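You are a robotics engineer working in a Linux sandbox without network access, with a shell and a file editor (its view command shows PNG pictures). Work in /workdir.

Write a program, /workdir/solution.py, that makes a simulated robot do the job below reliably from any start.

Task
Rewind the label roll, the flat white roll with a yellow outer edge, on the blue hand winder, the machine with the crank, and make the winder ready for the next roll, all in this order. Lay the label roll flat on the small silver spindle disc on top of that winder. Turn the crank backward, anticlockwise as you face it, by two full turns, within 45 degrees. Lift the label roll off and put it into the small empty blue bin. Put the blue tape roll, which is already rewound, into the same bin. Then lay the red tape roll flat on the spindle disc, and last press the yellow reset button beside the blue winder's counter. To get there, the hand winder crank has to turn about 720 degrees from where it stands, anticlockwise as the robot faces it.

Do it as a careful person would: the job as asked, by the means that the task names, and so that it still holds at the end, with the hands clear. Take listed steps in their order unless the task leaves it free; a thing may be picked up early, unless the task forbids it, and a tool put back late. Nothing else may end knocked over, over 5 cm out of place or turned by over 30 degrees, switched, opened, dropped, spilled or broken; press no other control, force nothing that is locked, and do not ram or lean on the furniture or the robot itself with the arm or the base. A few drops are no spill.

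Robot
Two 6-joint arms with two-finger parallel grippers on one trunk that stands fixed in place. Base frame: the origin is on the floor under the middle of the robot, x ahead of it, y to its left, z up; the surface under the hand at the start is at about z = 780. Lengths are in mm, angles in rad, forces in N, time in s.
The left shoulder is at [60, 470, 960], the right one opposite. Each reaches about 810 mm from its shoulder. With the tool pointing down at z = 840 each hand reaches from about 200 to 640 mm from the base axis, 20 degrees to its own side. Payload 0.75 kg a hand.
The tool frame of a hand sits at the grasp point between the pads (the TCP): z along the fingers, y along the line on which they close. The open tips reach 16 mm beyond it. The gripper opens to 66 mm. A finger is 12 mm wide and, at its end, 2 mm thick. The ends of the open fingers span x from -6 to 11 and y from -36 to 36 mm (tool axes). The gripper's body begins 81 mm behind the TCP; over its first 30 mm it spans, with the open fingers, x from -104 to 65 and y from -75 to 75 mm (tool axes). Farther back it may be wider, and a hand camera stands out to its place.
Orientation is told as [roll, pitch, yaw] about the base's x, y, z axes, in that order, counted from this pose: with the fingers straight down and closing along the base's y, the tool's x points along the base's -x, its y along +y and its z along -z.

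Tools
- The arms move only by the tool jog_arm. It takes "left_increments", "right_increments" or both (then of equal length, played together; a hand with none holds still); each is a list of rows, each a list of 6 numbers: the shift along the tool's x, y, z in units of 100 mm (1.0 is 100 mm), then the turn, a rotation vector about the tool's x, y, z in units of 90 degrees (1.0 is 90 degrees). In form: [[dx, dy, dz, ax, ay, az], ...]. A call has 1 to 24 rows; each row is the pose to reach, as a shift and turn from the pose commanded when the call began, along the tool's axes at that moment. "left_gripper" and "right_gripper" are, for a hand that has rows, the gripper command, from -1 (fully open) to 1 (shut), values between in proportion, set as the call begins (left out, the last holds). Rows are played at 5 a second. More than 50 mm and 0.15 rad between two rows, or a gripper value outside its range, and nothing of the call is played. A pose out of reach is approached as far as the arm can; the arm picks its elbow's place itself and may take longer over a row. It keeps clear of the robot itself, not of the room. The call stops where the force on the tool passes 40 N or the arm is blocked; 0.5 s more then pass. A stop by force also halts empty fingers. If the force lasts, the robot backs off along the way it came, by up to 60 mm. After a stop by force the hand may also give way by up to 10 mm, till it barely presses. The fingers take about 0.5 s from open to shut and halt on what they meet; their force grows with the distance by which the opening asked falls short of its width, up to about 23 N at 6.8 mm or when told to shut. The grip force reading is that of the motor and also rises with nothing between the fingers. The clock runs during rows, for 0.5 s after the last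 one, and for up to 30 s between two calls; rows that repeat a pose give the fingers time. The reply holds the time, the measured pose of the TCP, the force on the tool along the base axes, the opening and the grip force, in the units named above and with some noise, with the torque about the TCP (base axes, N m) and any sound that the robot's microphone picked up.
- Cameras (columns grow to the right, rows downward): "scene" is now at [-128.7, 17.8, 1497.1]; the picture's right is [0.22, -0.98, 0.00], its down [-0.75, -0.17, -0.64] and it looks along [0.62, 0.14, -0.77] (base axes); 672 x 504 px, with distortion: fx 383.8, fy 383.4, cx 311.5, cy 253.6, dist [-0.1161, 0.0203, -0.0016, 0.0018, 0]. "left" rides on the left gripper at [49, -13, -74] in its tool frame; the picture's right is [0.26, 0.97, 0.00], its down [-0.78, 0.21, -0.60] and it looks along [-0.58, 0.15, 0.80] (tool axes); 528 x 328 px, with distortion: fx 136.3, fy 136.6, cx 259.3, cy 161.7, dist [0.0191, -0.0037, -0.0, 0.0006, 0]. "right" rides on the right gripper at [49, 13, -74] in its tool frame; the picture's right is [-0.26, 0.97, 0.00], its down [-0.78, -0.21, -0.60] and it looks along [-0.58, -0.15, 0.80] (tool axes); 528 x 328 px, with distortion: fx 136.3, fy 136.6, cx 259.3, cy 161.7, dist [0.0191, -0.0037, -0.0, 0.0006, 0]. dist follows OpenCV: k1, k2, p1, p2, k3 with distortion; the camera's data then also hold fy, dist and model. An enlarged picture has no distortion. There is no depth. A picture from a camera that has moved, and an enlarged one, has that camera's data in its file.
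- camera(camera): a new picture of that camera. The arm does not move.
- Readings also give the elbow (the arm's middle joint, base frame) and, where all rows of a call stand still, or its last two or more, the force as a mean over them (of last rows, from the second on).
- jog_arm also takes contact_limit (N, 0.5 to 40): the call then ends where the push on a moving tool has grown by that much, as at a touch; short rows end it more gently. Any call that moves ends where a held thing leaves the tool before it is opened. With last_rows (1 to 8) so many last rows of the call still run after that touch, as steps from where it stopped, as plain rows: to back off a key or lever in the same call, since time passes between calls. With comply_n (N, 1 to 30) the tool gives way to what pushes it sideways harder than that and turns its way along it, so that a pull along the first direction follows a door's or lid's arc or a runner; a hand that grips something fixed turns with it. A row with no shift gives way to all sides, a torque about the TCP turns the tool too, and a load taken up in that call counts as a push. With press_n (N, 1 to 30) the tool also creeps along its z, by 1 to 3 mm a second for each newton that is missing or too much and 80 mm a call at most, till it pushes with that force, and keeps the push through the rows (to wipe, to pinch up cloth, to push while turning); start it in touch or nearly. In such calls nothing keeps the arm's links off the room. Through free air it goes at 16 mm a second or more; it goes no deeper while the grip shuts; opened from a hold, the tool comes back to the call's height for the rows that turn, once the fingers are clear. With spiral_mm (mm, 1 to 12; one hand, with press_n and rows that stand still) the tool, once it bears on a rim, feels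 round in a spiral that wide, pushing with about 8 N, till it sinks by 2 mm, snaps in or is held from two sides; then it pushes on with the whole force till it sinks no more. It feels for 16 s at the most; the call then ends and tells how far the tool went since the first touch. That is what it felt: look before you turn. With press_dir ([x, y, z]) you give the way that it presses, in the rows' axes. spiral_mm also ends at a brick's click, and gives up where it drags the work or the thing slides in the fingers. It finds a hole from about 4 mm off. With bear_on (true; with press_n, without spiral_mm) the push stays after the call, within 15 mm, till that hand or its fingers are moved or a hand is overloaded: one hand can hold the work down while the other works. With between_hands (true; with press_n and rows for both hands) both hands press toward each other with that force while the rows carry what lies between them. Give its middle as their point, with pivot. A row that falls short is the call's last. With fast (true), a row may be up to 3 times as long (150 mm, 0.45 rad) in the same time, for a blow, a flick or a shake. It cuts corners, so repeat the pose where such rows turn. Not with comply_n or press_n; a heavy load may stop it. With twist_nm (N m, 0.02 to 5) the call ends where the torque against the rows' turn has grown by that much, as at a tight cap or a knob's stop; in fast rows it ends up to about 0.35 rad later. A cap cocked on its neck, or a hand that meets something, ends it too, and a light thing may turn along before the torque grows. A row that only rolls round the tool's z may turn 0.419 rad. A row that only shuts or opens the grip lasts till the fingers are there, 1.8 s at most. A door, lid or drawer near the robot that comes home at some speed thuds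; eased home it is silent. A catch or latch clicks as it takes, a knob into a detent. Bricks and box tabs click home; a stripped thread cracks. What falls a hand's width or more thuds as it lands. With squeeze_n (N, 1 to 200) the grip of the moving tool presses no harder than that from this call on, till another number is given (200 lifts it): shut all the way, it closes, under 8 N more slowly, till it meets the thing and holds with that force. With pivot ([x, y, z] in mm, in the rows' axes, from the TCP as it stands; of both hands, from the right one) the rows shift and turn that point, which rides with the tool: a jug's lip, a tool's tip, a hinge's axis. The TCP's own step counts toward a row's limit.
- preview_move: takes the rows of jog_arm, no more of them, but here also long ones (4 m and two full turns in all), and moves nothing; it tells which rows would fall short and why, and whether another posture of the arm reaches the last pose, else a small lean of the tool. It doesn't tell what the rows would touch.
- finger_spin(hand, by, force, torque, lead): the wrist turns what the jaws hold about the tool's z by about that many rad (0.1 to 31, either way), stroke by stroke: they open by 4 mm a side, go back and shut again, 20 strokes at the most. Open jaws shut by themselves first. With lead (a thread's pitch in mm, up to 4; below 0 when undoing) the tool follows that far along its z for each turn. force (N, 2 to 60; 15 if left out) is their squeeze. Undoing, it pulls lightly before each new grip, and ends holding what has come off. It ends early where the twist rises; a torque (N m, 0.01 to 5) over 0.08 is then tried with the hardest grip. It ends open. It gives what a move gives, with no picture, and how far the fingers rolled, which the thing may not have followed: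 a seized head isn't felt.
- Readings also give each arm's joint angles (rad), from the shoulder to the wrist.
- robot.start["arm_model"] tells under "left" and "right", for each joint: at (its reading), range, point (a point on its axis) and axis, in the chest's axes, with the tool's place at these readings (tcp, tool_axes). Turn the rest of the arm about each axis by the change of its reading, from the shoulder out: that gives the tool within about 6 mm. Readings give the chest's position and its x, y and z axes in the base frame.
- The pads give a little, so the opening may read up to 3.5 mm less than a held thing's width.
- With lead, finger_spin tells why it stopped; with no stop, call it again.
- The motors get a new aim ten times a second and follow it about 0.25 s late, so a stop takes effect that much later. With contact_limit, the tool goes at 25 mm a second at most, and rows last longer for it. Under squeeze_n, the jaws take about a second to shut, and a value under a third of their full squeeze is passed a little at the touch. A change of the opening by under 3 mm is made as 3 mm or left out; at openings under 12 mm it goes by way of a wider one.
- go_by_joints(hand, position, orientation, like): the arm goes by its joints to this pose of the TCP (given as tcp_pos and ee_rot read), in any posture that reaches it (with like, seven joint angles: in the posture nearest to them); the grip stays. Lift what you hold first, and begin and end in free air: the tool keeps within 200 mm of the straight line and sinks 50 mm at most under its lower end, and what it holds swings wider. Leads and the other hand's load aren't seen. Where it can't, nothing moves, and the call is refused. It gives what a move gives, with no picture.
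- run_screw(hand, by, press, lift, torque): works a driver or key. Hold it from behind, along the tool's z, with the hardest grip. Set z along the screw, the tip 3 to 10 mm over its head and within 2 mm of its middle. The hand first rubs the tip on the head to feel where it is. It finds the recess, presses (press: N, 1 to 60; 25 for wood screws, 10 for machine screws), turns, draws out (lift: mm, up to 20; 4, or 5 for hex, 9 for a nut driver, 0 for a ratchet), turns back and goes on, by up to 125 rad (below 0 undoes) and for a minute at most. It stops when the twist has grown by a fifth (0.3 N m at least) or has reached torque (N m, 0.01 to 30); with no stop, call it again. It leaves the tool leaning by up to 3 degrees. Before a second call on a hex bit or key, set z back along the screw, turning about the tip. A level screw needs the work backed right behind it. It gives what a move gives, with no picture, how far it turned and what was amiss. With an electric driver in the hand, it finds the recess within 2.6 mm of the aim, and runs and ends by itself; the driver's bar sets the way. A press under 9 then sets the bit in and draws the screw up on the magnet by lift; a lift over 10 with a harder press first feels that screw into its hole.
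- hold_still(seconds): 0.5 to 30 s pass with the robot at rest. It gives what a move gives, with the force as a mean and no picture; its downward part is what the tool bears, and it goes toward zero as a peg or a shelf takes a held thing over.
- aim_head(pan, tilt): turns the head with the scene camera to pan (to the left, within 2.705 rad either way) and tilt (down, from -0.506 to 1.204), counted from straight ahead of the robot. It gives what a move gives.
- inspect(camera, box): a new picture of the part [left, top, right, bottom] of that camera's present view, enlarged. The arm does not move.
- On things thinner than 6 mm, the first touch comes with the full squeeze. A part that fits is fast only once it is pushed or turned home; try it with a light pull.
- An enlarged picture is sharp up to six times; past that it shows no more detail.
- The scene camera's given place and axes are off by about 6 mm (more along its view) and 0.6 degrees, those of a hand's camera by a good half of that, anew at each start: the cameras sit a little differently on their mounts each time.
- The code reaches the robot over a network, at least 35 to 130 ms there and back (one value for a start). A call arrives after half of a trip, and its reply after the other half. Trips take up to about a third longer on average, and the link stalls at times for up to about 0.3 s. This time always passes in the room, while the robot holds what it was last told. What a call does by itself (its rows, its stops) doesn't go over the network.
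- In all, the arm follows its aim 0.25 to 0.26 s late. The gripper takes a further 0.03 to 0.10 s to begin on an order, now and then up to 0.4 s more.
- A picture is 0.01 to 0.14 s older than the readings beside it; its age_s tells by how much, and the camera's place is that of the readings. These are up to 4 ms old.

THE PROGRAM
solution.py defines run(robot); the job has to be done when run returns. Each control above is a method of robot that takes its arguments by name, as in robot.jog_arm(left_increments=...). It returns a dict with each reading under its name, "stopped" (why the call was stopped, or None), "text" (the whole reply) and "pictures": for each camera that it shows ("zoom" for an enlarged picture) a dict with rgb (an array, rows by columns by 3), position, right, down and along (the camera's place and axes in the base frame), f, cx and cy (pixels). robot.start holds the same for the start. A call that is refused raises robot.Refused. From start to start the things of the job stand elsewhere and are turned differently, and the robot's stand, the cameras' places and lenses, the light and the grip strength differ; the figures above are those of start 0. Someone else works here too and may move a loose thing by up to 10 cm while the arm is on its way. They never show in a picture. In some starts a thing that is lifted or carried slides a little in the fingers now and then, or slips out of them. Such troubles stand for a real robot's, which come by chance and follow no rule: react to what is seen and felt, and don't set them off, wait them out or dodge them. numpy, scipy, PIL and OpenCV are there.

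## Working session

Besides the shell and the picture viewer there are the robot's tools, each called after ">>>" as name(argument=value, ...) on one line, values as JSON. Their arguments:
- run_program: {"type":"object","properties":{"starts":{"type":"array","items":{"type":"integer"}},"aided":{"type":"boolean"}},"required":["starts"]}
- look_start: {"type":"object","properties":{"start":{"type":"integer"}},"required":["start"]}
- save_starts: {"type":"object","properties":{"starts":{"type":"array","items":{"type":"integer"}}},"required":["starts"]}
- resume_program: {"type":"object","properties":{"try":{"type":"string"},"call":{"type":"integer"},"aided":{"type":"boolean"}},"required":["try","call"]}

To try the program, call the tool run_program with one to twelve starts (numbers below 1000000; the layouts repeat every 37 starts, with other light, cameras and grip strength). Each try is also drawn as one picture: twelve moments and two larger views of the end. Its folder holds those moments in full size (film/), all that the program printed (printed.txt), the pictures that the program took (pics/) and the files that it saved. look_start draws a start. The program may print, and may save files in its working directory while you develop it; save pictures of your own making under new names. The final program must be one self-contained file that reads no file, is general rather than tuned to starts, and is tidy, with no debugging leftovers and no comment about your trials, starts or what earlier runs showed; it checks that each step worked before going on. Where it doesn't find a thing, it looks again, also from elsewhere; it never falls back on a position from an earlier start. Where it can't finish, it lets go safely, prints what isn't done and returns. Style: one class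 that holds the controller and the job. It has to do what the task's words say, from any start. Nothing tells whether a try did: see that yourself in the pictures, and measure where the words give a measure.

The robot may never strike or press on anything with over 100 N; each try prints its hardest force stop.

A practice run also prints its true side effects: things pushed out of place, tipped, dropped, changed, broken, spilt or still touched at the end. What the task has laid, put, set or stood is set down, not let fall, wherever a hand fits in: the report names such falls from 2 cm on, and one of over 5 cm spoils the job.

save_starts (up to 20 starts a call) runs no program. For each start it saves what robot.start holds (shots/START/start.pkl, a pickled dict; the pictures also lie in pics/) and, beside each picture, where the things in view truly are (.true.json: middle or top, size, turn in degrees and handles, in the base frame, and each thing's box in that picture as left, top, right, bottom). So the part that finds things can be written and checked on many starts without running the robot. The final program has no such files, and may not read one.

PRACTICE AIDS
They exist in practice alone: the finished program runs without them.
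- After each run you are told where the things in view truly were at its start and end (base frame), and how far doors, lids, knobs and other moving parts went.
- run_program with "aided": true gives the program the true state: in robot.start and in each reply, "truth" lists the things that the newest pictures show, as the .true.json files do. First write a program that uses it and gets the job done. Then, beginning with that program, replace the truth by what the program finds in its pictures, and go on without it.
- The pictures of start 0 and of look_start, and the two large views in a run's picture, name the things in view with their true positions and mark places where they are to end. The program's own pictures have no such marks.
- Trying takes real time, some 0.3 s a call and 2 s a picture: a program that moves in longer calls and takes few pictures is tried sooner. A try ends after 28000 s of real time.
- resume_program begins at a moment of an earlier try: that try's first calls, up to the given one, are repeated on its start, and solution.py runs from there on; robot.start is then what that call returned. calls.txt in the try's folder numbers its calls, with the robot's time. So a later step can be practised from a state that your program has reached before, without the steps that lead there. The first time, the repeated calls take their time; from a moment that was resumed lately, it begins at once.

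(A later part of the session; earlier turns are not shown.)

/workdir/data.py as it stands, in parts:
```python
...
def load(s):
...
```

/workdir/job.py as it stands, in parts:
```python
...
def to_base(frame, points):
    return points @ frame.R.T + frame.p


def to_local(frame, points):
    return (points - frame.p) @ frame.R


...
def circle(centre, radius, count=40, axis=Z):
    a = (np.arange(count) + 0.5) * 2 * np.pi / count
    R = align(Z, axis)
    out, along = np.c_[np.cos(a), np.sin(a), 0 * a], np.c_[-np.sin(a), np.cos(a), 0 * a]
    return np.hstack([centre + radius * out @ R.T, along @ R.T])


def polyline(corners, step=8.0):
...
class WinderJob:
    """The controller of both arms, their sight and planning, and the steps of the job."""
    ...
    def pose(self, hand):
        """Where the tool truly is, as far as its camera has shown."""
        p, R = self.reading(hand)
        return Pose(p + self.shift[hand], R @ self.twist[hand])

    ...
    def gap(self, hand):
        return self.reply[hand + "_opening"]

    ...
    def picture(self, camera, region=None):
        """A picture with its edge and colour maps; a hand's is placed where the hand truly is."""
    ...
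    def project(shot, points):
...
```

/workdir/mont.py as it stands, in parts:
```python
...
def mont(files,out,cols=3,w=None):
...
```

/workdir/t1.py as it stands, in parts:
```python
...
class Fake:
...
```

```bash
cd /workdir; sed -n 420,900p job.py
```

```text
        R = tool_axes(0.2 * side, 15 * DEG)
        if self.held[hand]:
            R = self.level(self.held[hand][1], 0.2 * side)
        goal = Pose(self.shoulder[hand] + [250, 50 * side, 60], R)
        if np.linalg.norm(self.pose(hand).p - goal.p) > 40:
            self.travel(hand, goal)
        if not self.held[hand]:
            self.restate_aim(hand, self.as_read(hand, goal))

    def restate_aim(self, hand, pose):
        """A move by the joints, after which the commanded pose is known exactly."""
        angles = Rotation.from_matrix(pose.R @ FINGERS_DOWN).as_euler("xyz")
        try:
            self.reply = self.robot.go_by_joints(hand=hand, position=pose.p.tolist(),
                                                 orientation=angles.tolist(),
                                                 like=self.reply[hand + "_joint angles"])
        except self.robot.Refused:
            return
        self.aim[hand] = self.reading(hand) if self.reply["stopped"] else pose
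        self.trim[hand] = np.zeros(6)

    # ------------------------------------------------------------------------------ pictures

    def picture(self, camera, region=None):
        """A picture with its edge and colour maps; a hand's is placed where the hand truly is."""
        if region is None:
            reply = self.robot.camera(camera=camera)
        else:
            reply = self.robot.inspect(camera=camera, box=[int(round(v)) for v in region])
        shot = dict(reply["pictures"]["zoom" if region is not None else camera])
        frame = Pose(np.array(shot["position"], float),
                     np.stack([shot["right"], shot["down"], shot["along"]], 1))
        shot["mask"] = np.ones(shot["rgb"].shape[:2], np.float32)
        shot["frame"] = frame
        if camera in HANDS:
            read, true = self.reading(camera), self.pose(camera)
            shot["frame"] = Pose(to_base(true, to_local(read, frame.p)), true.R @ read.R.T @ frame.R)
            for finger in finger_points(self.gap(camera)):
                self.blank(shot, to_base(true, finger))
        self.add_maps(shot)
        return shot

    @staticmethod
    def add_maps(shot):
        rgb = shot["rgb"].astype(np.float32) / 255
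        shot["tone"] = cv2.GaussianBlur(np.sqrt(rgb), (0, 0), 0.8)
        gx, gy = (cv2.Sobel(shot["tone"], cv2.CV_32F, i, 1 - i) / 8 for i in (1, 0))
        power = (gx * gx + gy * gy).sum(2)
        floor = 0.010 ** 2 + 5 * np.median(power)
        shot["edges"] = np.dstack([(gx * gx - gy * gy).sum(2), (2 * gx * gy).sum(2)]) / (
            power + floor)[..., None]
        r, g, b = np.moveaxis(cv2.GaussianBlur(rgb, (0, 0), 0.8) + 0.02, 2, 0)
        high, low = np.maximum(np.maximum(r, g), b), np.minimum(np.minimum(r, g), b)
        ramps = (((b - np.maximum(r, g)) / b, 0.3, 0.55), ((r - np.maximum(g, b)) / r, 0.08, 0.4),
                 ((np.minimum(r, g) - b) / high, 0.25, 0.55),
                 (np.minimum((r - b) / (r + b), g / r - 0.5), -0.08, 0.08),
                 (np.minimum(low / high, high + 0.4), 0.65, 0.85),
                 (np.minimum(low / high, 1.05 - high), 0.5, 0.75))
        shot["colours"] = np.dstack([np.clip((v - a) / (z - a), 0, 1) for v, a, z in ramps])

    @staticmethod
    def project(shot, points):
        q = to_local(shot["frame"], points)
        depth = np.maximum(q[..., 2], 1.0)
        x, y = np.clip(q[..., 0] / depth, -9, 9), np.clip(q[..., 1] / depth, -9, 9)
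        if "dist" in shot:
            k1, k2, p1, p2, k3 = shot["dist"]
            r2 = np.minimum(x * x + y * y, 2 * (shot["cx"] / shot["f"]) ** 2)
            k = 1 + r2 * (k1 + r2 * (k2 + r2 * k3))
            x, y = (x * k + 2 * p1 * x * y + p2 * (r2 + 2 * x * x),
                    y * k + 2 * p2 * x * y + p1 * (r2 + 2 * y * y))
        return np.stack([shot["f"] * x + shot["cx"], shot.get("fy", shot["f"]) * y + shot["cy"]], -1)

    @staticmethod
    def sample(image, pixels):
        """The image's values at a 2D array of pixels, and zero outside it."""
        return cv2.remap(image, pixels.astype(np.float32), None, cv2.INTER_LINEAR)

    def blank(self, shot, points):
        """Marks what lies behind a convex body as not to be used."""
        pixels = np.clip(self.project(shot, points), -2000, 2000).astype(np.int32)
        hull = cv2.convexHull(pixels)
        cv2.fillConvexPoly(shot["mask"], hull, 0)
        cv2.polylines(shot["mask"], [hull], True, 0, 7)

    def zoom(self, points):
        """An enlarged scene picture that holds all these points."""
        height, width = self.overview["rgb"].shape[:2]
        pixels = self.project(self.overview, points)
        low, high = pixels.min(0) - 6, pixels.max(0) + 6
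        size = np.array([width, height]) * np.clip(((high - low) / [width, height]).max(), 1 / 5, 1)
        corner = np.clip((low + high - size) / 2, 0, [width, height] - size)
        return self.picture("scene", np.r_[corner, corner + size])

    def in_sight(self, shot, points, solids):
        """Which points lie in the picture and are hidden by none of the solids."""
        eye = shot["frame"].p
        rays = points[:, None] + unit(eye - points)[:, None] * np.arange(2, 260, 2.5)[:, None]
        before_eye = np.arange(2, 260, 2.5) < np.linalg.norm(eye - points, axis=1)[:, None]
        hidden = ((clearance(rays, solids, 1.0) < -0.9) & before_eye).any(1)
        return ~hidden & (self.sample(shot["mask"], self.project(shot, points)[None])[0] > 0.9)

    def visible(self, shot, model, solids):
        return Model(*(rows[self.in_sight(shot, rows[:, :3], solids)] if len(rows) else rows
                       for rows in model))

    def match(self, shot, model, pivot, moves, blur=0.0):
        """How well edges and colours fit, for each of the model's shifts and turns about pivot."""
        edges = shot["edges"] * shot["mask"][..., None]
        if blur:
            edges = cv2.GaussianBlur(edges, (0, 0), blur) * np.sqrt(1 + (blur / 1.5) ** 2)
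        scores = []
        for part in np.array_split(moves, 1 + len(moves) // 1500):
            Rt, centre = np.swapaxes(turn(part[:, 3:]), 1, 2), pivot + part[:, None, :3]
            points = (model.edges[:, :3] - pivot) @ Rt + centre
            pixels = self.project(shot, points)
            t = self.project(shot, points + model.edges[:, 3:] @ Rt) - pixels
            a, b = np.moveaxis(self.sample(edges, pixels), -1, 0)
            tx, ty = t[..., 0], t[..., 1]
            agree = (a * (ty * ty - tx * tx) - b * 2 * tx * ty) / (tx * tx + ty * ty + 1e-9)
            colour = np.zeros(len(part))
            if len(model.probes):
                pixels = self.project(shot, (model.probes[:, :3] - pivot) @ Rt + centre)
                found = self.sample(shot["colours"], pixels)
                colour = found[:, np.arange(len(model.probes)), model.probes[:, 3].astype(int)].mean(1)
            scores.append(np.c_[agree.mean(1), colour])
        return np.vstack(scores)

    def search(self, shot, model, pivot, moves, jitter, weight=np.zeros((6, 6))):
        """Breeds the best of the tried moves, ever finer; weight holds the moves near zero."""
        distance = np.median(np.linalg.norm(model.edges[:, :3] - shot["frame"].p, axis=1))
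        for scale in (1.0, 0.7, 0.45, 0.3, 0.15):
            blur = min(0.5 * scale * jitter[:3].max() * shot["f"] / distance, 5.0)
            score = self.match(shot, model, pivot, moves, blur) @ [1, 0.6]
            best = moves[np.argsort(0.006 * ((moves @ weight) * moves).sum(1) - score)[:60]]
            young = np.repeat(best, 16, 0)
            moves = np.vstack([best, young + self.random.normal(size=young.shape) * jitter * scale * 0.7])
        return best[0]

    def refine(self, shot, model, pivot, move, weight):
        """Draws the model onto the nearest edges; gives the move and its covariance."""
        def moved(m, points):
            return self.project(shot, (points - pivot) @ turn(m[3:]).T + pivot + m[:3])

        points, index = model.edges[:, :3], np.arange(len(model.edges))
        steps = np.diag([0.05] * 3 + [0.0005] * 3)
        for width in (4.0, 3.0, 2.0, 2.0):
            pixels = moved(move, points)
            normal = unit(moved(move, points + model.edges[:, 3:]) - pixels)[:, ::-1] * [1, -1]
            offsets = np.arange(-width - 1, width + 1.1, 0.5)
            tones = self.sample(shot["tone"], pixels[:, None] + offsets[:, None] * normal[:, None])
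            slope = np.linalg.norm(tones[:, 2:] - tones[:, :-2], axis=2)
            before, here, after = slope[:, :-2], slope[:, 1:-1], slope[:, 2:]
            merit = ((here >= before) & (here > after) & (here > 0.015)) * np.sqrt(here) * np.exp(
                -0.5 * (offsets[2:-2] / width) ** 2)
            k = merit.argmax(1)
            a, b, c = before[index, k], here[index, k], after[index, k]
            found = offsets[k + 2] + 0.25 * (a - c) / np.minimum(a - 2 * b + c, -1e-9)
            target = pixels + found[:, None] * normal
            for _ in range(3):
                errors = [((moved(move + d, points) - target) * normal).sum(1) for d in (0, *steps)]
                J = (np.array(errors[1:]) - errors[0]).T / np.diag(steps)
                trust = (merit.max(1) > 0) / (1 + (errors[0] / (width / 2.5)) ** 2) ** 2
                information = J.T @ (J * trust[:, None]) + weight
                move = move - np.linalg.solve(information, J.T @ (trust * errors[0]) + weight @ move)
        return move, np.linalg.inv(information)

    def locate(self, shot, build, pose, doubt, others=(), wide=True):
        """Fits one thing near a pose; gives its pose and how well its edges and colours fit.

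        build(pose, eye) gives the thing's model, in the base frame, and its solids.
        """
        doubt = np.maximum(doubt, 1e-4)
        weight, eye, move = np.diag(doubt ** -2.0), shot["frame"].p, np.zeros(6)
        for stage in ("search", "refine", "judge")[0 if wide else 1:]:
            now = Pose(pose.p + move[:3], turn(move[3:]) @ pose.R)
            model, solids = build(now, eye)
            model = self.visible(shot, model, [*solids, *others])
            if len(model.edges) < 20:
                return now, np.zeros(2)
            if stage == "judge":
                return now, self.match(shot, model, now.p, np.zeros((1, 6)))[0]
            back = turn(-move[3:])
            model = placed(model, Pose(pose.p - back @ now.p, back))
            if stage == "search":
                moves = self.random.normal(size=(2500, 6)) * doubt
                move = self.search(shot, model, pose.p, moves, doubt / 2, weight)
            else:
                move = self.refine(shot, model, pose.p, move, weight)[0]

    # ------------------------------------------------------------------------------ the room

    @staticmethod
    def roll_builder(name):
        roll = ROLLS[name]
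        return lambda pose, eye: (placed(roll_model(roll, to_local(pose, eye)), pose),
                                  [roll_solid(roll, pose)])

    @staticmethod
    def build_bin(pose, eye):
        model = placed(bin_model(to_local(pose, eye)), pose)
        return model, bin_solids(pose)

    def build_winder(self, pose, eye):
        return placed(winder_model(to_local(pose, eye)), pose), self.winder_solids(pose)

    def winder_solids(self, pose):
        handle = handle_place(self.crank)
        tubes = ((DISC - 12 * Z, DISC, DISC_RADIUS), (DISC, DISC + PIN_HEIGHT * Z, 3.5),
                 (BUTTON, BUTTON * [0, 1, 1], BUTTON_RADIUS), (HUB - 28 * X, handle - 28 * X, 7.0),
                 (HUB - 20 * X, HUB, 13.0),
                 (handle + HANDLE_END * X, handle + HANDLE_ROOT * X, HANDLE_RADIUS))
        return [box(pose, *HOUSING)] + [tube(to_base(pose, a), to_base(pose, b), r) for a, b, r in tubes]

    def solids(self, but=None):
        """All that the hands must keep clear of, the table aside."""
        solids = [box(Pose(np.zeros(3), np.eye(3)), (-300, 170), (-700, 700), (600, 835))]  # own deck
        if self.winder:
            solids += self.winder_solids(self.winder) + [box(self.winder, *b) for b in KEEP_OUT]
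        if self.bin:
            solids += bin_solids(self.bin)
        solids += [roll_solid(ROLLS[name], pose) for name, pose in self.rolls.items() if name != but]
        return solids + self.litter

    def sweep(self, shot, model, places, yaws=(0.0,), count=3, apart=45.0):
        """The best few distinct poses for an upright model among these places."""
        rows = grid(np.arange(len(places)), yaws)
        moves = np.c_[places[rows[:, 0].astype(int)], np.outer(rows[:, 1], Z)]
        distance = np.linalg.norm(places.mean(0) - shot["frame"].p)
        score = self.match(shot, model, np.zeros(3), moves, 3.0 * shot["f"] / distance) @ [1, 1]
        poses = []
        for _ in range(count):
            best = moves[score.argmax()]
            poses.append(Pose(best[:3], turn(best[3:])))
            near = np.linalg.norm(moves[:, :3] - best[:3], axis=1) < apart
            score[near & (np.cos(moves[:, 5] - best[5]) > 0.5)] = -9
        return poses

    def find_winder(self):
        shot = self.overview
        model = winder_model(shot["frame"].p - [600, 300, TABLE])
        places = grid(np.arange(400, 800, 8), np.arange(-100, 600, 8), [TABLE])
        guesses = self.sweep(shot, Model(model.edges[::3], model.probes), places,
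                             np.arange(-24, 25, 8) * DEG, 2)
        doubt = np.array([8, 8, 0, 0, 0, 4 * DEG])
        pose, score = max((self.locate(shot, self.build_winder, guess, doubt) for guess in guesses),
                          key=lambda fit: fit[1].sum())
        close = self.zoom(to_base(pose, grid((-100, 220), (-260, 80), (0, 200))))
        pose, score = self.locate(close, self.build_winder, pose, doubt / 2)
        return pose if score[0] > 0.35 and score[1] > 0.5 else None

    def find_crank(self, shot, angles, pose=None):
        """The one among these angles at which the handle is seen best, and how well."""
        pose, scores = pose or self.winder, []
        eye = to_local(pose, shot["frame"].p)
        for angle in angles:
            model = placed(handle_model(angle, eye), pose)
            scores.append(self.match(shot, model, pose.p, np.zeros((1, 6)))[0] @ [1, 0.3])
        return angles[np.argmax(scores)], max(scores)

    def find_bin(self, shot):
        places = to_base(self.winder, grid(*(np.arange(a, b, 10) for a, b in BENCH), [0]))
        blue = cv2.GaussianBlur(shot["colours"][..., BLUE], (0, 0), shot["f"] / 25)
        blue = self.sample(blue, self.project(shot, places + 35 * Z)[None])[0]
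        model = bin_model(None)
        guesses = self.sweep(shot, Model(model.edges[model.edges[:, 2] > 38][::2], model.probes),
                             places[np.argsort(-blue)[:500]], np.arange(0, 360, 8) * DEG, 3)
        guesses.append(Pose(guesses[0].p, guesses[0].R @ about(Z, np.pi)))
        doubt = np.array([7, 7, 0, 0, 0, 4 * DEG])
        pose, score = max((self.locate(shot, self.build_bin, guess, doubt) for guess in guesses),
                          key=lambda fit: fit[1] @ [1, 0.3])
        return pose if score[0] > 0.3 else None

    def resting_places(self, roll):
        """Where the middle of a roll may be when it lies flat: bench, bin, winder and disc."""
        bench = to_base(self.winder, grid(*(np.arange(a, b, 6) for a, b in BENCH), [0]))
        bench = bench[clearance(bench + 10 * Z, [box(self.winder, *HOUSING)]) > 30]
        top = grid(*(np.arange(a, b, 6) for a, b in HOUSING[:2]), [HOUSING[2][1] + 1])
        top[np.linalg.norm((top - DISC)[:, :2], axis=1) < DISC_RADIUS, 2] = DISC[2]
        if self.bin:
            bench[[self.in_bin(p) for p in bench], 2] += BIN_FLOOR
        return np.vstack([bench, to_base(self.winder, top)]) + Z * roll.height / 2

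    def find_roll(self, shot, name):
        roll, build = ROLLS[name], self.roll_builder(name)
        places = self.resting_places(roll)
        middle = Pose(places.mean(0), np.eye(3))
        model = self.visible(dict(shot, mask=np.ones_like(shot["mask"])),
                             *build(middle, shot["frame"].p))
        model = placed(Model(model.edges[::2], model.probes), Pose(-middle.p, np.eye(3)))
        others = self.winder_solids(self.winder) + (bin_solids(self.bin) if self.bin else [])
        guesses = self.sweep(shot, model, places, count=4)
        fits = [self.locate(shot, build, guess, np.array([4, 4, 0, 0, 0, 0]), others) for guess in guesses]
        pose, score = max(fits, key=lambda fit: fit[1].sum())
        return pose, score

    def in_bin(self, p):
        x, y, z = to_local(self.bin, p)
        return -96 < x < 90 and abs(y) < 62 and z < BIN_HEIGHT
```

```bash
cd /workdir; cat t1.py data.py mont.py dev.py last.py; cat shots/0/pics/*scene*.true.json | head -c 3000; ls shots/0 shots/0/pics
```

```text
import sys,time,numpy as np,cv2
from job import *
from data import load
np.set_printoptions(precision=2,suppress=True,linewidth=200)
class Fake:
    Refused=Exception
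    def __init__(s,d): s.start=d
    def camera(s,camera): return {'pictures':s.start['pictures']}
    def inspect(s,camera,box): return {'pictures':{'zoom':s.start['pictures']['scene']}}
if __name__=='__main__':
  for s in map(int,sys.argv[1:]) if sys.argv[1:] else range(37):
    d,T=load(s); j=WinderJob(Fake(d)); t=time.time(); j.overview=sh=j.picture('scene')
    j.winder=j.find_winder()
    if j.winder is None: print(s,'no winder'); j.winder=Pose(T['pivot']-[0,0,85.],np.eye(3))
    e=j.winder.p-T['pivot']; t1=time.time()
    j.bin=j.find_bin(sh); t2=time.time()
    o=f"{s} W{e[:2].round()} {turn_of(j.winder.R)[2]/DEG:.1f} "
    o+='no bin ' if j.bin is None else f"B{(j.bin.p-T['bin'])[:2].round()} {(turn_of(j.bin.R)[2]/DEG-T['binyaw']+270)%360-180:.0f} "
    for n in ROLLS:
        p,sc=j.find_roll(sh,n); o+=f"{n[0]}{(p.p-T[n.split()[0]])[:2].round()}{sc} "
    print(o,f'{t1-t:.1f} {t2-t1:.1f} {time.time()-t2:.1f}',flush=True)
import json,pickle,numpy as np
def load(s):
    d=pickle.load(open(f'/workdir/shots/{s%37}/start.pkl','rb')); T={}
    for c in ['scene','left','right']:
        for t in json.load(open(f'/workdir/shots/{s%37}/pics/000_{c}.true.json'))['things']: T[(t['name'],tuple(t.get('centre',t.get('top'))))]=t
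    out={'wires':[]}; tapes=[]
    for (n,c),t in T.items():
        if n=='tag roll': out['label']=np.array(c)
        if n=='tape roll': tapes.append(np.array(c))
        if n=='wound bin': out['bin']=np.array(c); out['binyaw']=t['yaw']
        if n=='hand winder crank': out['pivot']=np.array(t['pivot'])
        if n=='wire offcut': out['wires'].append(np.array(c))
    tapes.sort(key=lambda c:c[0]); out['blue'],out['red']=tapes
    return d,out
import sys,cv2,numpy as np
def mont(files,out,cols=3,w=None):
    ims=[cv2.imread(f) if isinstance(f,str) else f for f in files]
    W=w or max(i.shape[1] for i in ims)
    ims=[cv2.resize(i,(W,int(i.shape[0]*W/i.shape[1])),interpolation=cv2.INTER_AREA if W<i.shape[1] else cv2.INTER_CUBIC) for i in ims]
    rows=[]
    for k in range(0,len(ims),cols):
        r=ims[k:k+cols]; H=max(i.shape[0] for i in r)
        r=[np.pad(i,((0,H-i.shape[0]),(0,0),(0,0))) for i in r]+[np.zeros((H,W,3),np.uint8)]*(cols-len(r))
        rows.append(np.hstack(r))
    cv2.imwrite(out,np.vstack(rows))
if __name__=='__main__':
    mont(sys.argv[4:],sys.argv[1],int(sys.argv[2]),int(sys.argv[3]) or None)
import numpy as np, pickle, cv2
from scipy.spatial.transform import Rotation as Rot
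np.set_printoptions(precision=1,suppress=True,linewidth=160)
R0=np.diag([-1.,1,-1])
def rot(rpy): return Rot.from_euler('xyz',rpy).as_matrix()@R0
def rpy(R): return Rot.from_matrix(R@R0).as_euler('xyz')
def tool(yaw,tilt): return Rot.from_euler('yz',[-tilt,yaw],degrees=True).as_matrix()@R0
def proj(p,P):
    d=np.asarray(P,float)-p['position']; z=d@p['along']; x=d@p['right']/z; y=d@p['down']/z
    if 'dist' in p:
        k1,k2,p1,p2,k3=p['dist']; r2=x*x+y*y; k=1+k1*r2+k2*r2*r2
        x,y=x*k+2*p1*x*y+p2*(r2+2*x*x), y*k+p1*(r2+2*y*y)+2*p2*x*y
    return np.stack([p['f']*x+p['cx'],p.get('fy',p['f'])*y+p['cy']],-1)
def ray(p,uv):
    uv=np.asarray(uv,float).reshape(-1,1,2)
    K=np.array([[p['f'],0,p['cx']],[0,p.get('fy',p['f']),p['cy']],[0,0,1]])
    n=cv2.undistortPoints(uv,K,np.array(p.get('dist',np.zeros(5)),float))[:,0]
    return n[:,:1]*p['right']+n[:,1:]*p['down']+p['along']
class D:
    def __init__(s,robot): s.robot=robot; s.r=robot.start; s.log=[]; s.cam=dict(robot.start['pictures'])
    def pose(s,h): return np.array(s.r[h+'_tcp_pos']),rot(s.r[h+'_ee_rot'])
    def show(s,h,tag=''):
        r=s.r; print(tag,'t',r['t'],r[h+'_tcp_pos'],r[h+'_ee_rot'],'F',r[h+'_ft_force'],'op',r[h+'_opening'],r[h+'_gripper_force'],'q',r[h+'_joint angles'],r['stopped'] or '')
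    def go(s,h,p,R,**k):
        try: s.r=s.robot.go_by_joints(hand=h,position=list(map(float,p)),orientation=list(map(float,rpy(R))),**k)
        except s.robot.Refused as e: print('refused',p,e); return False
        s.show(h,f'go {np.array(p)} {rpy(R).round(3).tolist()}'); return True
    def move(s,h,p,R=None,step=25,hold=0,quiet=False,**k):
        p0,Rm=s.pose(h); R=Rm if R is None else R
        d=Rm.T@(np.array(p)-p0); w=Rot.from_matrix(Rm.T@R).as_rotvec()
        n=int(min(24-hold,max(1,np.ceil(np.linalg.norm(d)/step),np.ceil(np.linalg.norm(w)/.1))))
        rows=[[*(d*i/n/100),*(w*i/n/(np.pi/2))] for i in list(range(1,n+1))+[n]*hold]
        s.r=s.robot.jog_arm(**{h+'_increments':rows},**k)
        if not quiet: s.show(h,f'mv {np.array(p)}')
    def grip(s,h,g,**k):
        s.r=s.robot.jog_arm(**{h+'_increments':[[0]*6],h+'_gripper':g},**k); s.show(h,f'grip {g}')
    def shot(s,c,tag='',box=None):
        r=s.robot.camera(camera=c) if box is None else s.robot.inspect(camera=c,box=[int(b) for b in box])
        p=list(r['pictures'].values())[0]
        if box is None: s.cam[c]=p
        s.log.append(dict(tag=tag,cam=c,pic=p,r={k:v for k,v in s.r.items() if k!='pictures'},truth=r.get('truth'))); return p
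    def zoom(s,P,w,tag=''):
        u,v=proj(s.cam['scene'],P); u=np.clip(u,w/2,672-w/2); v=np.clip(v,w*3/8,504-w*3/8)
        return s.shot('scene',tag,[u-w/2,v-w*3/8,u+w/2,v+w*3/8])
    def save(s): pickle.dump(s.log,open('log.pkl','wb'))
    def truth(s):
        T={}
        for t in s.robot.start['truth']+s.r.get('truth',[]):
            n=t['name']
            if n=='tape roll': n='blue' if t['centre'][0]<0 else 'tape'
            if 'top' in t: n='top'
            T[n]=t
        return T
LO=np.array([-3.054,-1.815,0.2,-3.054,-1.833,-3.054]); HI=np.array([3.054,1.2217,3.107,3.054,2.199,3.054])
def ik(h,p,R):
    sg=1 if h=='left' else -1
    w=np.asarray(p,float)-199.7*R[:,2]-[60,470*sg,960]
    az=np.arctan2(w[1],w[0]); rho=np.hypot(w[0],w[1]); d=np.linalg.norm(w)
    a,b=305.9,300.
    if d>=a+b: return None,d
    q2=np.arctan2(rho,w[2])-np.arccos((a*a+d*d-b*b)/(2*a*d))-0.1974
    q3=np.pi-np.arccos((a*a+b*b-d*d)/(2*a*b))+0.1974
    F=Rot.from_euler('yz',[q2+q3,az]).as_matrix()
    e=Rot.from_matrix(F.T@R).as_euler('ZYZ')
    if abs(e[0])>np.pi/2: e=np.array([e[0]-np.sign(e[0])*np.pi,-e[1],e[2]-np.sign(e[2])*np.pi])
    return np.array([-sg*az,q2,q3,-sg*e[0],e[1],-sg*e[2]]),d
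def fk(h,q):
    sg=1 if h=='left' else -1; az=-sg*q[0]
    A=Rot.from_euler('yz',[q[1]+.1974,az]).as_matrix(); F=Rot.from_euler('yz',[q[1]+q[2],az]).as_matrix()
    R=F@Rot.from_euler('ZYZ',[-sg*q[3],q[4],-sg*q[5]]).as_matrix()
    return np.array([60,470*sg,960])+305.9*A[:,2]+300*F[:,2]+199.7*R[:,2],R
import pickle,cv2,glob,sys
from mont import mont
f=sorted(glob.glob('runs/*/log.pkl'))[-1]; L=pickle.load(open(f,'rb'))
ims=[l['pic']['rgb'][...,::-1] for l in L if l['tag']!='s']
mont(ims,'v/a.png',int(sys.argv[1]),int(sys.argv[2]))
{"time_s": 0.0, "things": [{"name": "tag roll", "centre": [336.0, 92.0, 793.0], "size": [96.0, 91.0, 26.0], "yaw": -46.0, "tilt": 0, "foot_top_z": [780.0, 806.0], "box": [306, 273, 349, 316]}, {"name": "hand winder spindle", "top": [690.0, 340.0, 944.0], "size": [68.0, 68.0], "yaw": -90.0}, {"name": "hand winder crank", "centre": [539.0, 340.0, 900.0], "handles": [[514.0, 340.0, 920.0]], "moves": "turns", "axis": [1.0, 0.0, 0.0], "pivot": [579.0, 340.0, 865.0], "now": -0.0, "shut_open": [0.0, 360.0], "box": [232, 170, 257, 193]}, {"name": "wound bin", "centre": [360.0, -115.0, 815.0], "size": [146.0, 200.0, 70.0], "yaw": -180.0, "tilt": 0, "foot_top_z": [780.0, 850.0], "box": [373, 255, 478, 343]}, {"name": "tape roll", "centre": [522.0, -25.0, 789.0], "size": [80.0, 76.0, 19.0], "yaw": -99.0, "tilt": 0, "foot_top_z": [780.0, 799.0], "box": [371, 229, 405, 258]}, {"name": "tape roll", "centre": [583.0, -128.0, 789.0], "size": [80.0, 76.0, 19.0], "yaw": -90.0, "tilt": 0, "foot_top_z": [780.0, 799.0], "box": [414, 218, 447, 246]}, {"name": "hand winder reset button", "centre": [566.0, 115.0, 860.0], "handles": [[560.0, 115.0, 860.0]], "moves": "slides", "axis": [1.0, 0.0, 0.0], "now": -0.0, "shut_open": [0.0, 6.0], "box": [332, 196, 342, 206]},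 {"name": "wire offcut", "centre": [309.0, 345.0, 784.0], "size": [45.0, 43.0, 8.0], "yaw": 58.0, "tilt": 0, "foot_top_z": [780.0, 788.0], "box": [207, 276, 226, 294]}, {"name": "wire offcut", "centre": [355.0, 210.0, 784.0], "size": [45.0, 42.0, 8.0], "yaw": -1.0, "tilt": 0, "foot_top_z": [780.0, 788.0], "box": [268, 271, 291, 289]}, {"name": "slot liner former power switch", "centre": [564.0, -460.0, 842.0], "handles": [[558.0, -460.0, 842.0]], "moves": "turns", "axis": [1.0, 0.0, 0.0], "pivot": [579.0, -460.0, 842.0], "now": 0.0, "shut_open": [0.0, 90.0], "box": [564, 238, 579, 254]}, {"name": "wire offcut", "centre": [440.0, 107.0, 784.0], "size": [43.0, 35.0, 8.0], "yaw": -111.0, "tilt": 0, "foot_top_z": [780.0, 788.0], "box": [320, 253, 339, 268]}, {"name": "slot liner former guard", "centre": [688.0, -505.0, 978.0], "handles": [[585.0, -505.0, 965.0]], "moves": "turns", "axis": [0.0, 1.0, 0.0], "pivot": [795.0, -505.0, 1010.0], "now": -0.0, "shut_open": [0.0, 95.0], "box": [548, 127, 667, 219]}, {"name": "hand winder spindle", "centre": [690.0, 340.0, 939.0], "moves": "turns", "axis": [0.0, 0.0, 1.0], "pivot": [690.0, 340.0, 930.0], "now": -0.0, "shut_open": [0.0, 360.0], "box": [249, 123, 277, 144]}]}shots/0:
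pics
start.pkl

shots/0/pics:
000_left.json
000_left.png
000_left.true.json
000_right.json
000_right.png
000_right.true.json
000_scene.json
000_scene.png
000_scene.true.json
```

View /workdir/start0/pics/000_scene.png

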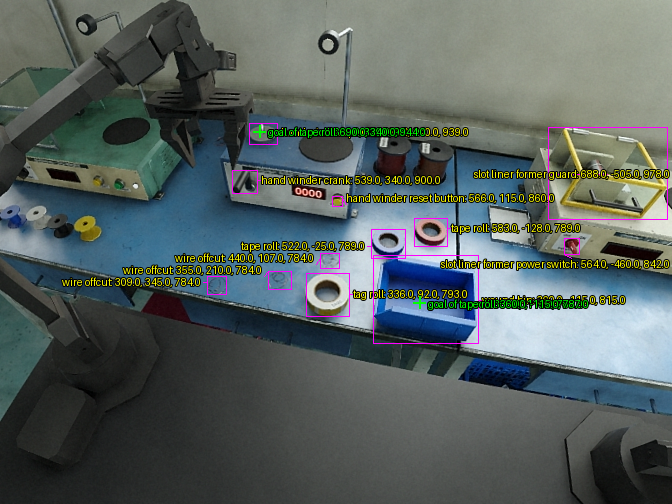

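```bash
cd /workdir; ls runs; python3 - <<'E'
import pickle,glob
for f in sorted(glob.glob('runs/*/log.pkl')):
    L=pickle.load(open(f,'rb')); print(f,len(L),[(l['cam'][0],l['tag']) for l in L][:60])
E
cat fit0.py | head -50
```

```text
002_start1
004_start0
005_start0
006_start0
007_start0
008_start0
009_start0
009_start1
009_start2
runs/005_start0/log.pkl 12 [('s', 's'), ('s', 's'), ('s', 'winder'), ('s', 'bin'), ('l', 'tag'), ('l', 'tag'), ('l', 'tag'), ('l', 'tag'), ('l', 'spin'), ('l', 'crank'), ('l', 'crank'), ('l', 'btn')]
runs/006_start0/log.pkl 11 [('s', 's'), ('s', 'alongx'), ('s', 'alongx'), ('s', 'alongxshut'), ('l', 'shut'), ('l', 'shutz'), ('s', 'alongy'), ('s', 'alongy'), ('s', 'alongyshut'), ('l', 'shut'), ('l', 'shutz')]
runs/007_start0/log.pkl 9 [('s', 's'), ('l', 'pre'), ('l', 'grip'), ('s', 'z'), ('l', 'turn'), ('l', 'turn'), ('l', 'turn'), ('s', 's'), ('s', 'z')]
runs/008_start0/log.pkl 13 [('s', 's'), ('l', 'pre'), ('l', 'at'), ('s', 'z'), ('l', 'g'), ('l', 'g'), ('l', 'a'), ('l', 'over'), ('s', 'z'), ('l', 'down'), ('s', 'z'), ('l', 'open'), ('l', 'away')]
from dev import *
def circle(c,r,n=48,ax=2):
    a=np.arange(n)*2*np.pi/n; i,j=[(1,2),(2,0),(0,1)][ax]
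    P=np.zeros((n,3));T=np.zeros((n,3)); P[:,i]=r*np.cos(a);P[:,j]=r*np.sin(a);T[:,i]=-np.sin(a);T[:,j]=np.cos(a)
    return np.hstack([P+c,T])
def lines(pts,step=8,closed=True):
    pts=np.array(pts,float); out=[]
    for a,b in zip(pts,np.roll(pts,-1,0) if closed else pts[1:]):
        l=np.linalg.norm(b-a); n=max(1,int(l/step)); t=(np.arange(n)+.5)/n
        out.append(np.hstack([a+np.outer(t,b-a),np.tile((b-a)/l,(n,1))]))
    return np.vstack(out)
def rect(x,y0,y1,z0,z1,step=8): return lines([[x,y0,z0],[x,y1,z0],[x,y1,z1],[x,y0,z1]],step)
def fit(p,M,pivot,sig,x=None,widths=(12,6,3,2),mask=None):
    im=cv2.GaussianBlur(np.sqrt(p['rgb'].astype(np.float32)/255),(0,0),.8); H,W=im.shape[:2]
    x=np.zeros(6) if x is None else np.array(x,float)
    def place(x): R=Rot.from_rotvec(x[3:]).as_matrix(); return (M[:,:3]-pivot)@R.T+pivot+x[:3], M[:,3:]@R.T
    for w in widths:
        P,T=place(x); u=proj(p,P); t=proj(p,P+.2*T)-u; t/=np.linalg.norm(t,axis=1)[:,None]; n=t[:,::-1]*[1,-1]
        ok=((P-p['position'])@p['along']>20)&(u[:,0]>3)&(u[:,0]<W-4)&(u[:,1]>3)&(u[:,1]<H-4)
        if mask is not None: ok&=cv2.remap(mask,u[:,:1].astype(np.float32),u[:,1:].astype(np.float32),cv2.INTER_NEAREST)[:,0]==0
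        s=np.arange(-w-1,w+1.01,.5); g=(u[:,None]+s[None,:,None]*n[:,None]).astype(np.float32)
        v=cv2.remap(im,g[...,0],g[...,1],cv2.INTER_LINEAR,borderMode=cv2.BORDER_REPLICATE)
        e=np.linalg.norm(v[:,2:]-v[:,:-2],axis=2); s=s[1:-1]
        pk=(e[:,1:-1]>=e[:,:-2])&(e[:,1:-1]>e[:,2:])&(e[:,1:-1]>.02)
        sc=pk*np.sqrt(e[:,1:-1])*np.exp(-.5*(s[1:-1]/w)**2); k=sc.argmax(1)+1; i=np.arange(len(k))
        a,b,c=e[i,k-1],e[i,k],e[i,k+1]; off=s[k]+.25*(a-c)/np.minimum(a-2*b+c,-1e-9)
        good=ok&(sc.max(1)>0); tgt=u+off[:,None]*n
        for _ in range(4):
            f=lambda x:((proj(p,place(x)[0])-tgt)*n).sum(1)[good]
            r=f(x); st=np.array([.1]*3+[.001]*3); J=np.stack([(f(x+np.eye(6)[j]*st[j])-r)/st[j] for j in range(6)],1)
            wt=1/(1+(r/max(.6,w/4))**2)**2
            A=J.T@(J*wt[:,None])+np.diag(1/sig**2); x=x-np.linalg.solve(A,J.T@(wt*r)+x/sig**2)
    return x,(np.abs(r)<1).sum()/max(1,ok.sum()),proj(p,place(x)[0])[ok],np.sqrt(np.diag(np.linalg.inv(A)))
def coarse(p,M,span,mask=None):
    im=cv2.GaussianBlur(np.sqrt(p['rgb'].astype(np.float32)/255),(0,0),1.5)
    gx=cv2.Sobel(im,cv2.CV_32F,1,0)/8; gy=cv2.Sobel(im,cv2.CV_32F,0,1)/8
    a=(gx*gx-gy*gy).sum(2); b=(2*gx*gy).sum(2); m=(gx*gx+gy*gy).sum(2)+.012**2; a/=m;b/=m
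    if mask is not None: a*=mask==0; b*=mask==0
    best=(-9,)
    for dz in (-10,0,10):
      for rr in (-.08,-.04,0,.04,.08):
        c=M[:,:3].mean(0); R=Rot.from_rotvec(p['along']*rr).as_matrix(); P=(M[:,:3]-c)@R.T+c+p['along']*dz
        u=proj(p,P); t=proj(p,P+.2*M[:,3:]@R.T)-u; ang=2*np.arctan2(t[:,0],-t[:,1])
        S=np.zeros((2*span+1,)*2,np.float32); A=np.pad(a,span*2);B=np.pad(b,span*2)
        for (x,y),an in zip(np.round(u).astype(int),ang):
            if -span<=x<a.shape[1]+span and -span<=y<a.shape[0]+span:
                sl=np.s_[y+span:y+3*span+1,x+span:x+3*span+1]; S+=A[sl]*np.cos(an)+B[sl]*np.sin(an)
        j,i=np.unravel_index(S.argmax(),S.shape)
        if S.max()/len(M)>best[0]:
            z=(c-p['position'])@p['along']; best=(S.max()/len(M),p['along']*dz+((i-span)*p['right']+(j-span)*p['down'])*z/p['f'],p['along']*rr,c)
```

```bash
cd /workdir; python3 - <<'E'
import pickle,glob
from mont import mont
L=pickle.load(open('runs/005_start0/log.pkl','rb')); M=pickle.load(open('runs/008_start0/log.pkl','rb'))
ims=[l['pic']['rgb'][...,::-1] for l in [L[2],L[3],L[5],L[8],L[9],L[11],M[1],M[2],M[6],M[7],M[8],M[9]]]
mont(ims,'v/a.png',3,560)
E
```

```text
(no output)
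```

View /workdir/v/a.png

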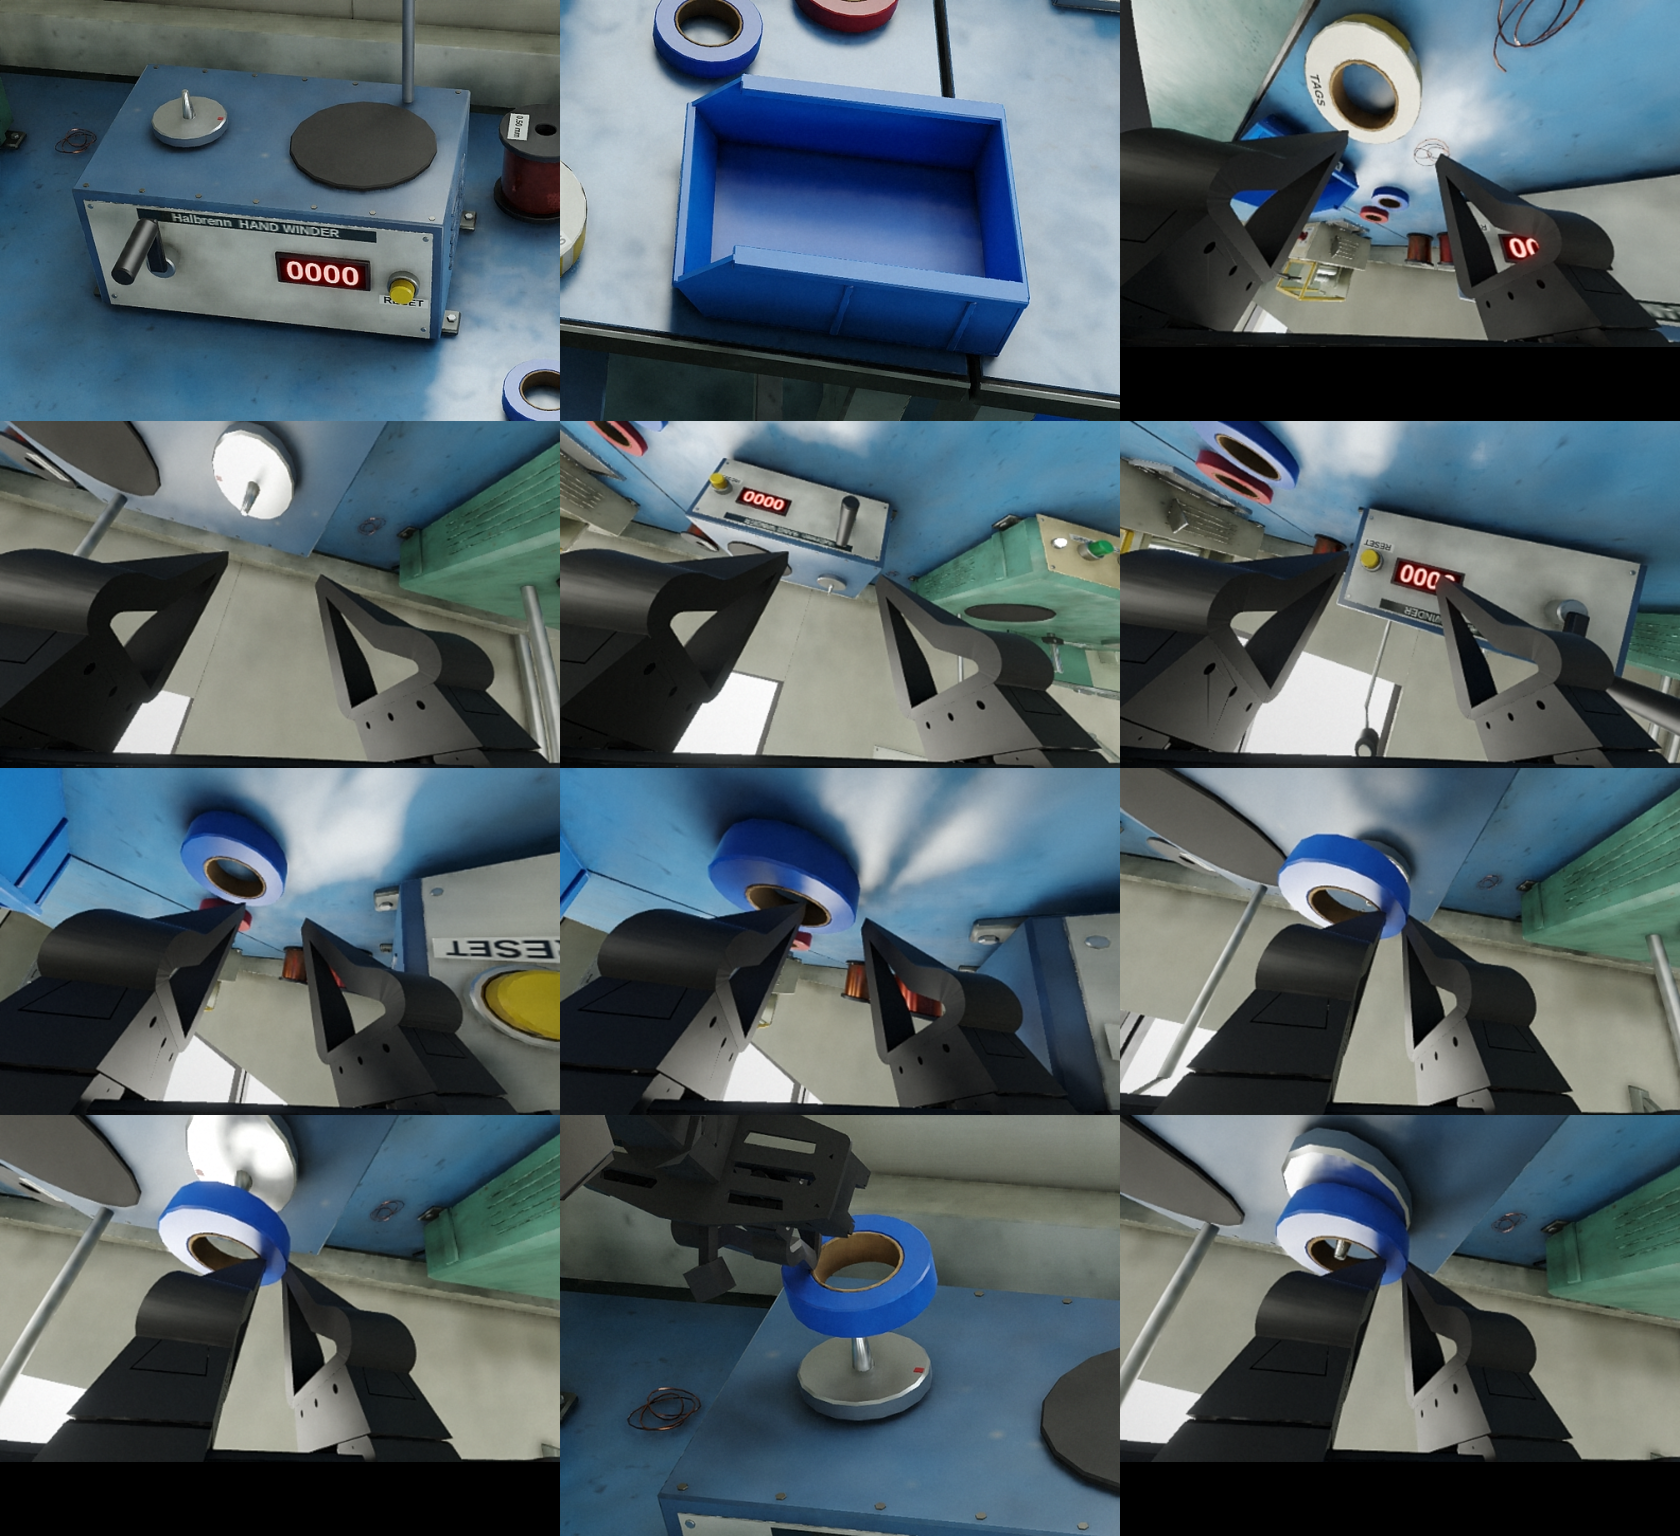

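```bash
cd /workdir; cat > t2.py <<'E'
from t1 import *
from mont import mont
ims=[]
for s in range(12):
    d,T=load(s); j=WinderJob(Fake(d))
    for h in ['left'] if s%2 else ['right']:
        sh=j.picture(h); P=j.pose(h)
        loc=to_local(P,sh['frame'].p); print(s,h,loc.round(1),round(sh['f'],1),sh['rgb'].shape,j.gap(h))
        pts=np.array([(x,y,16) for x in(-3,11) for y in(-33,33)],float)
        u=j.project(sh,to_base(P,pts)); c=u.mean(0); K=5
        M=np.array([[K,0,-K*c[0]+330],[0,K,-K*c[1]+130]])
        im=cv2.warpAffine(sh['rgb'][...,::-1],M,(660,330),flags=cv2.INTER_CUBIC)
        im=(255*(im/255.)**.6).astype(np.uint8)
        for q in u: cv2.circle(im,tuple(((q-c)*K+[330,130]).astype(int)),3,(0,0,255),-1)
        ims.append(im)
mont(ims,'v/a.png',3,520)
E
python3 t2.py; python3 - <<'E'
import sys; sys.path.insert(0,'/workdir')
from data import *
D=[]
for s in range(37):
    d,T=load(s)
    D.append([min(np.linalg.norm((w-T[k])[:2]) for w in T['wires']) for k in('label','blue','bin')]+[min(w[1] for w in T['wires'])])
print(np.sort(np.array(D),0)[:5].round())
E
```

```text
0 right [ 49.   14.1 -73.6] 136.3 (328, 528, 3) 66.0
1 left [ 49.6 -11.6 -73.3] 136.3 (328, 528, 3) 66.0
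2 right [ 48.1  14.  -72.6] 136.3 (328, 528, 3) 65.9
3 left [ 48.5 -14.6 -73.5] 136.3 (328, 528, 3) 66.0
4 right [ 49.1  13.7 -74. ] 136.3 (328, 528, 3) 66.0
5 left [ 50.4 -12.2 -73.8] 136.3 (328, 528, 3) 66.0
6 right [ 46.7  12.5 -72.7] 136.3 (328, 528, 3) 66.0
7 left [ 49.4 -13.6 -73.6] 136.3 (328, 528, 3) 66.1
8 right [ 47.8  12.9 -74. ] 136.3 (328, 528, 3) 66.0
9 left [ 50.  -13.2 -73.4] 136.3 (328, 528, 3) 66.0
10 right [ 49.   12.  -73.3] 136.3 (328, 528, 3) 65.9
11 left [ 49.2 -11.  -73.4] 136.3 (328, 528, 3) 66.0
[[103.  83. 203.  57.]
 [103.  91. 215.  57.]
 [105.  95. 227.  57.]
 [106. 100. 236.  57.]
 [108. 106. 236.  57.]]
```

View /workdir/v/a.png

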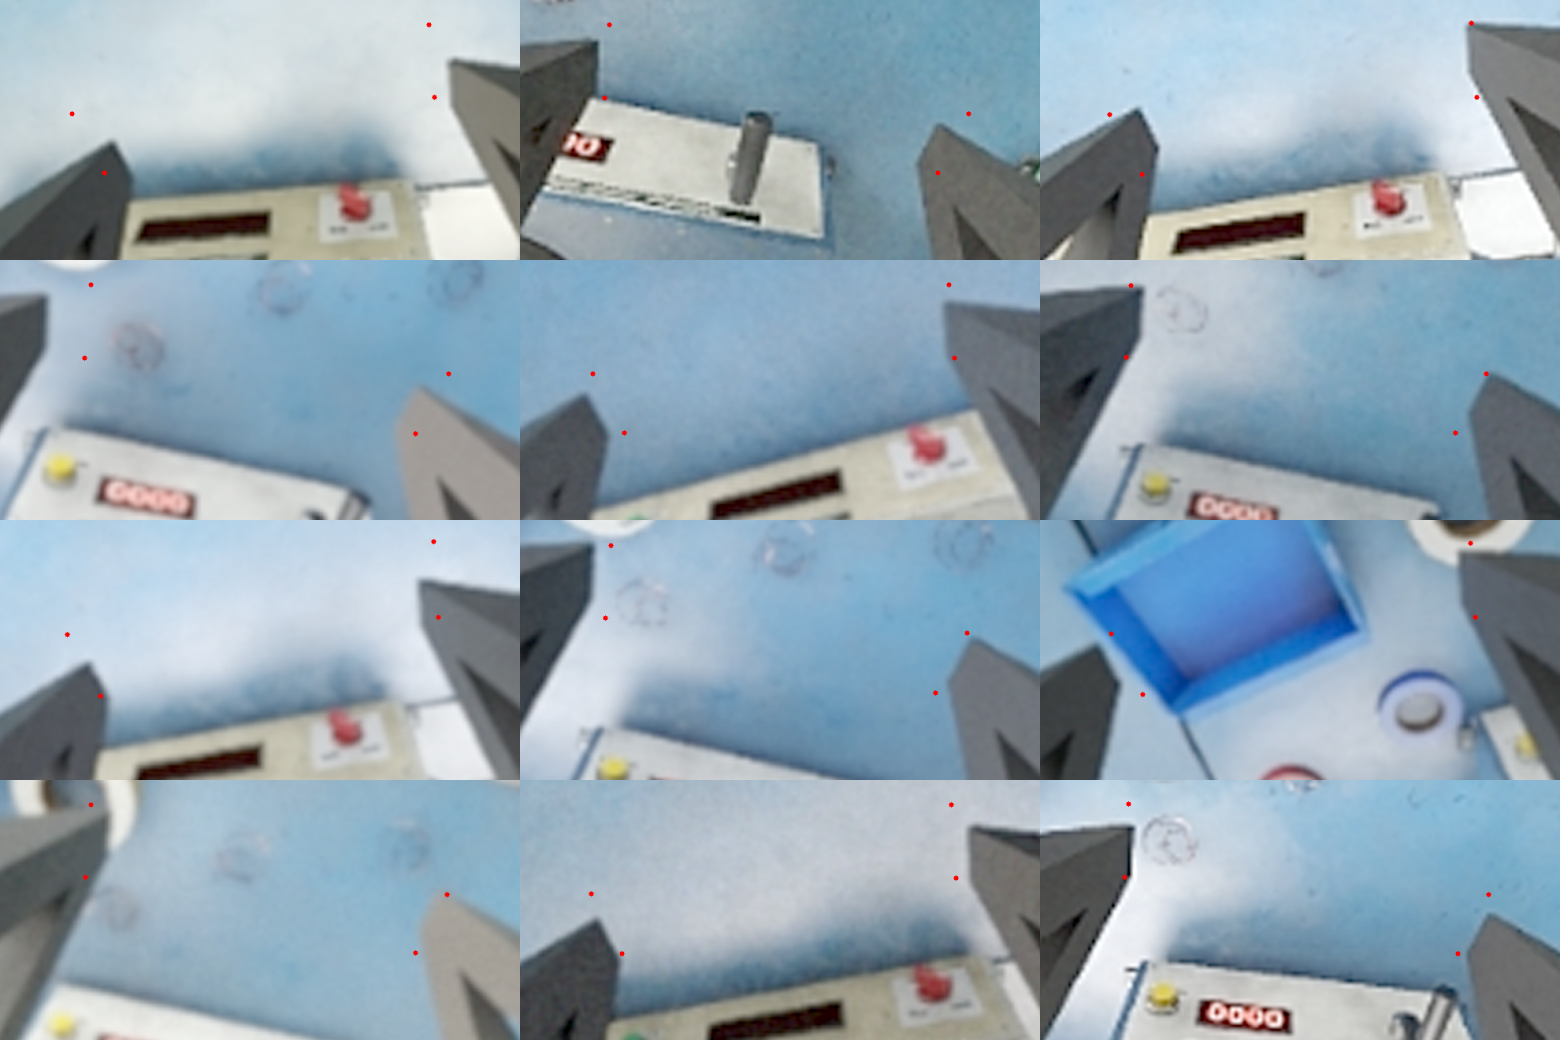

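```bash
cd /workdir; cat > t2.py <<'E'
from t1 import *
from mont import mont
ims=[]
for s,h in((5,'left'),(2,'right')):
    d,T=load(s); j=WinderJob(Fake(d))
    sh=j.picture(h); P=j.pose(h)
    K=3
    im=cv2.resize(sh['rgb'][...,::-1],None,fx=K,fy=K,interpolation=cv2.INTER_CUBIC)
    im=(255*(im/255.)**.5).astype(np.uint8)
    L=np.vstack([polyline([(20,0,-55),(11,0,16),(-3,0,16),(-40,0,-55)],5),polyline([(11,2,16),(18,20,-40)],5)])[:,:3]
    for sg in(1,-1):
        u=j.project(sh,to_base(P,(L+Y*33)*[1,sg,1]))
        for q in u: cv2.circle(im,tuple(((q+.5)*K).astype(int)),2,(0,0,255),-1)
    ims.append(im[300:])
mont(ims,'v/a.png',1)
E
python3 t2.py
```

```text
(no output)
```

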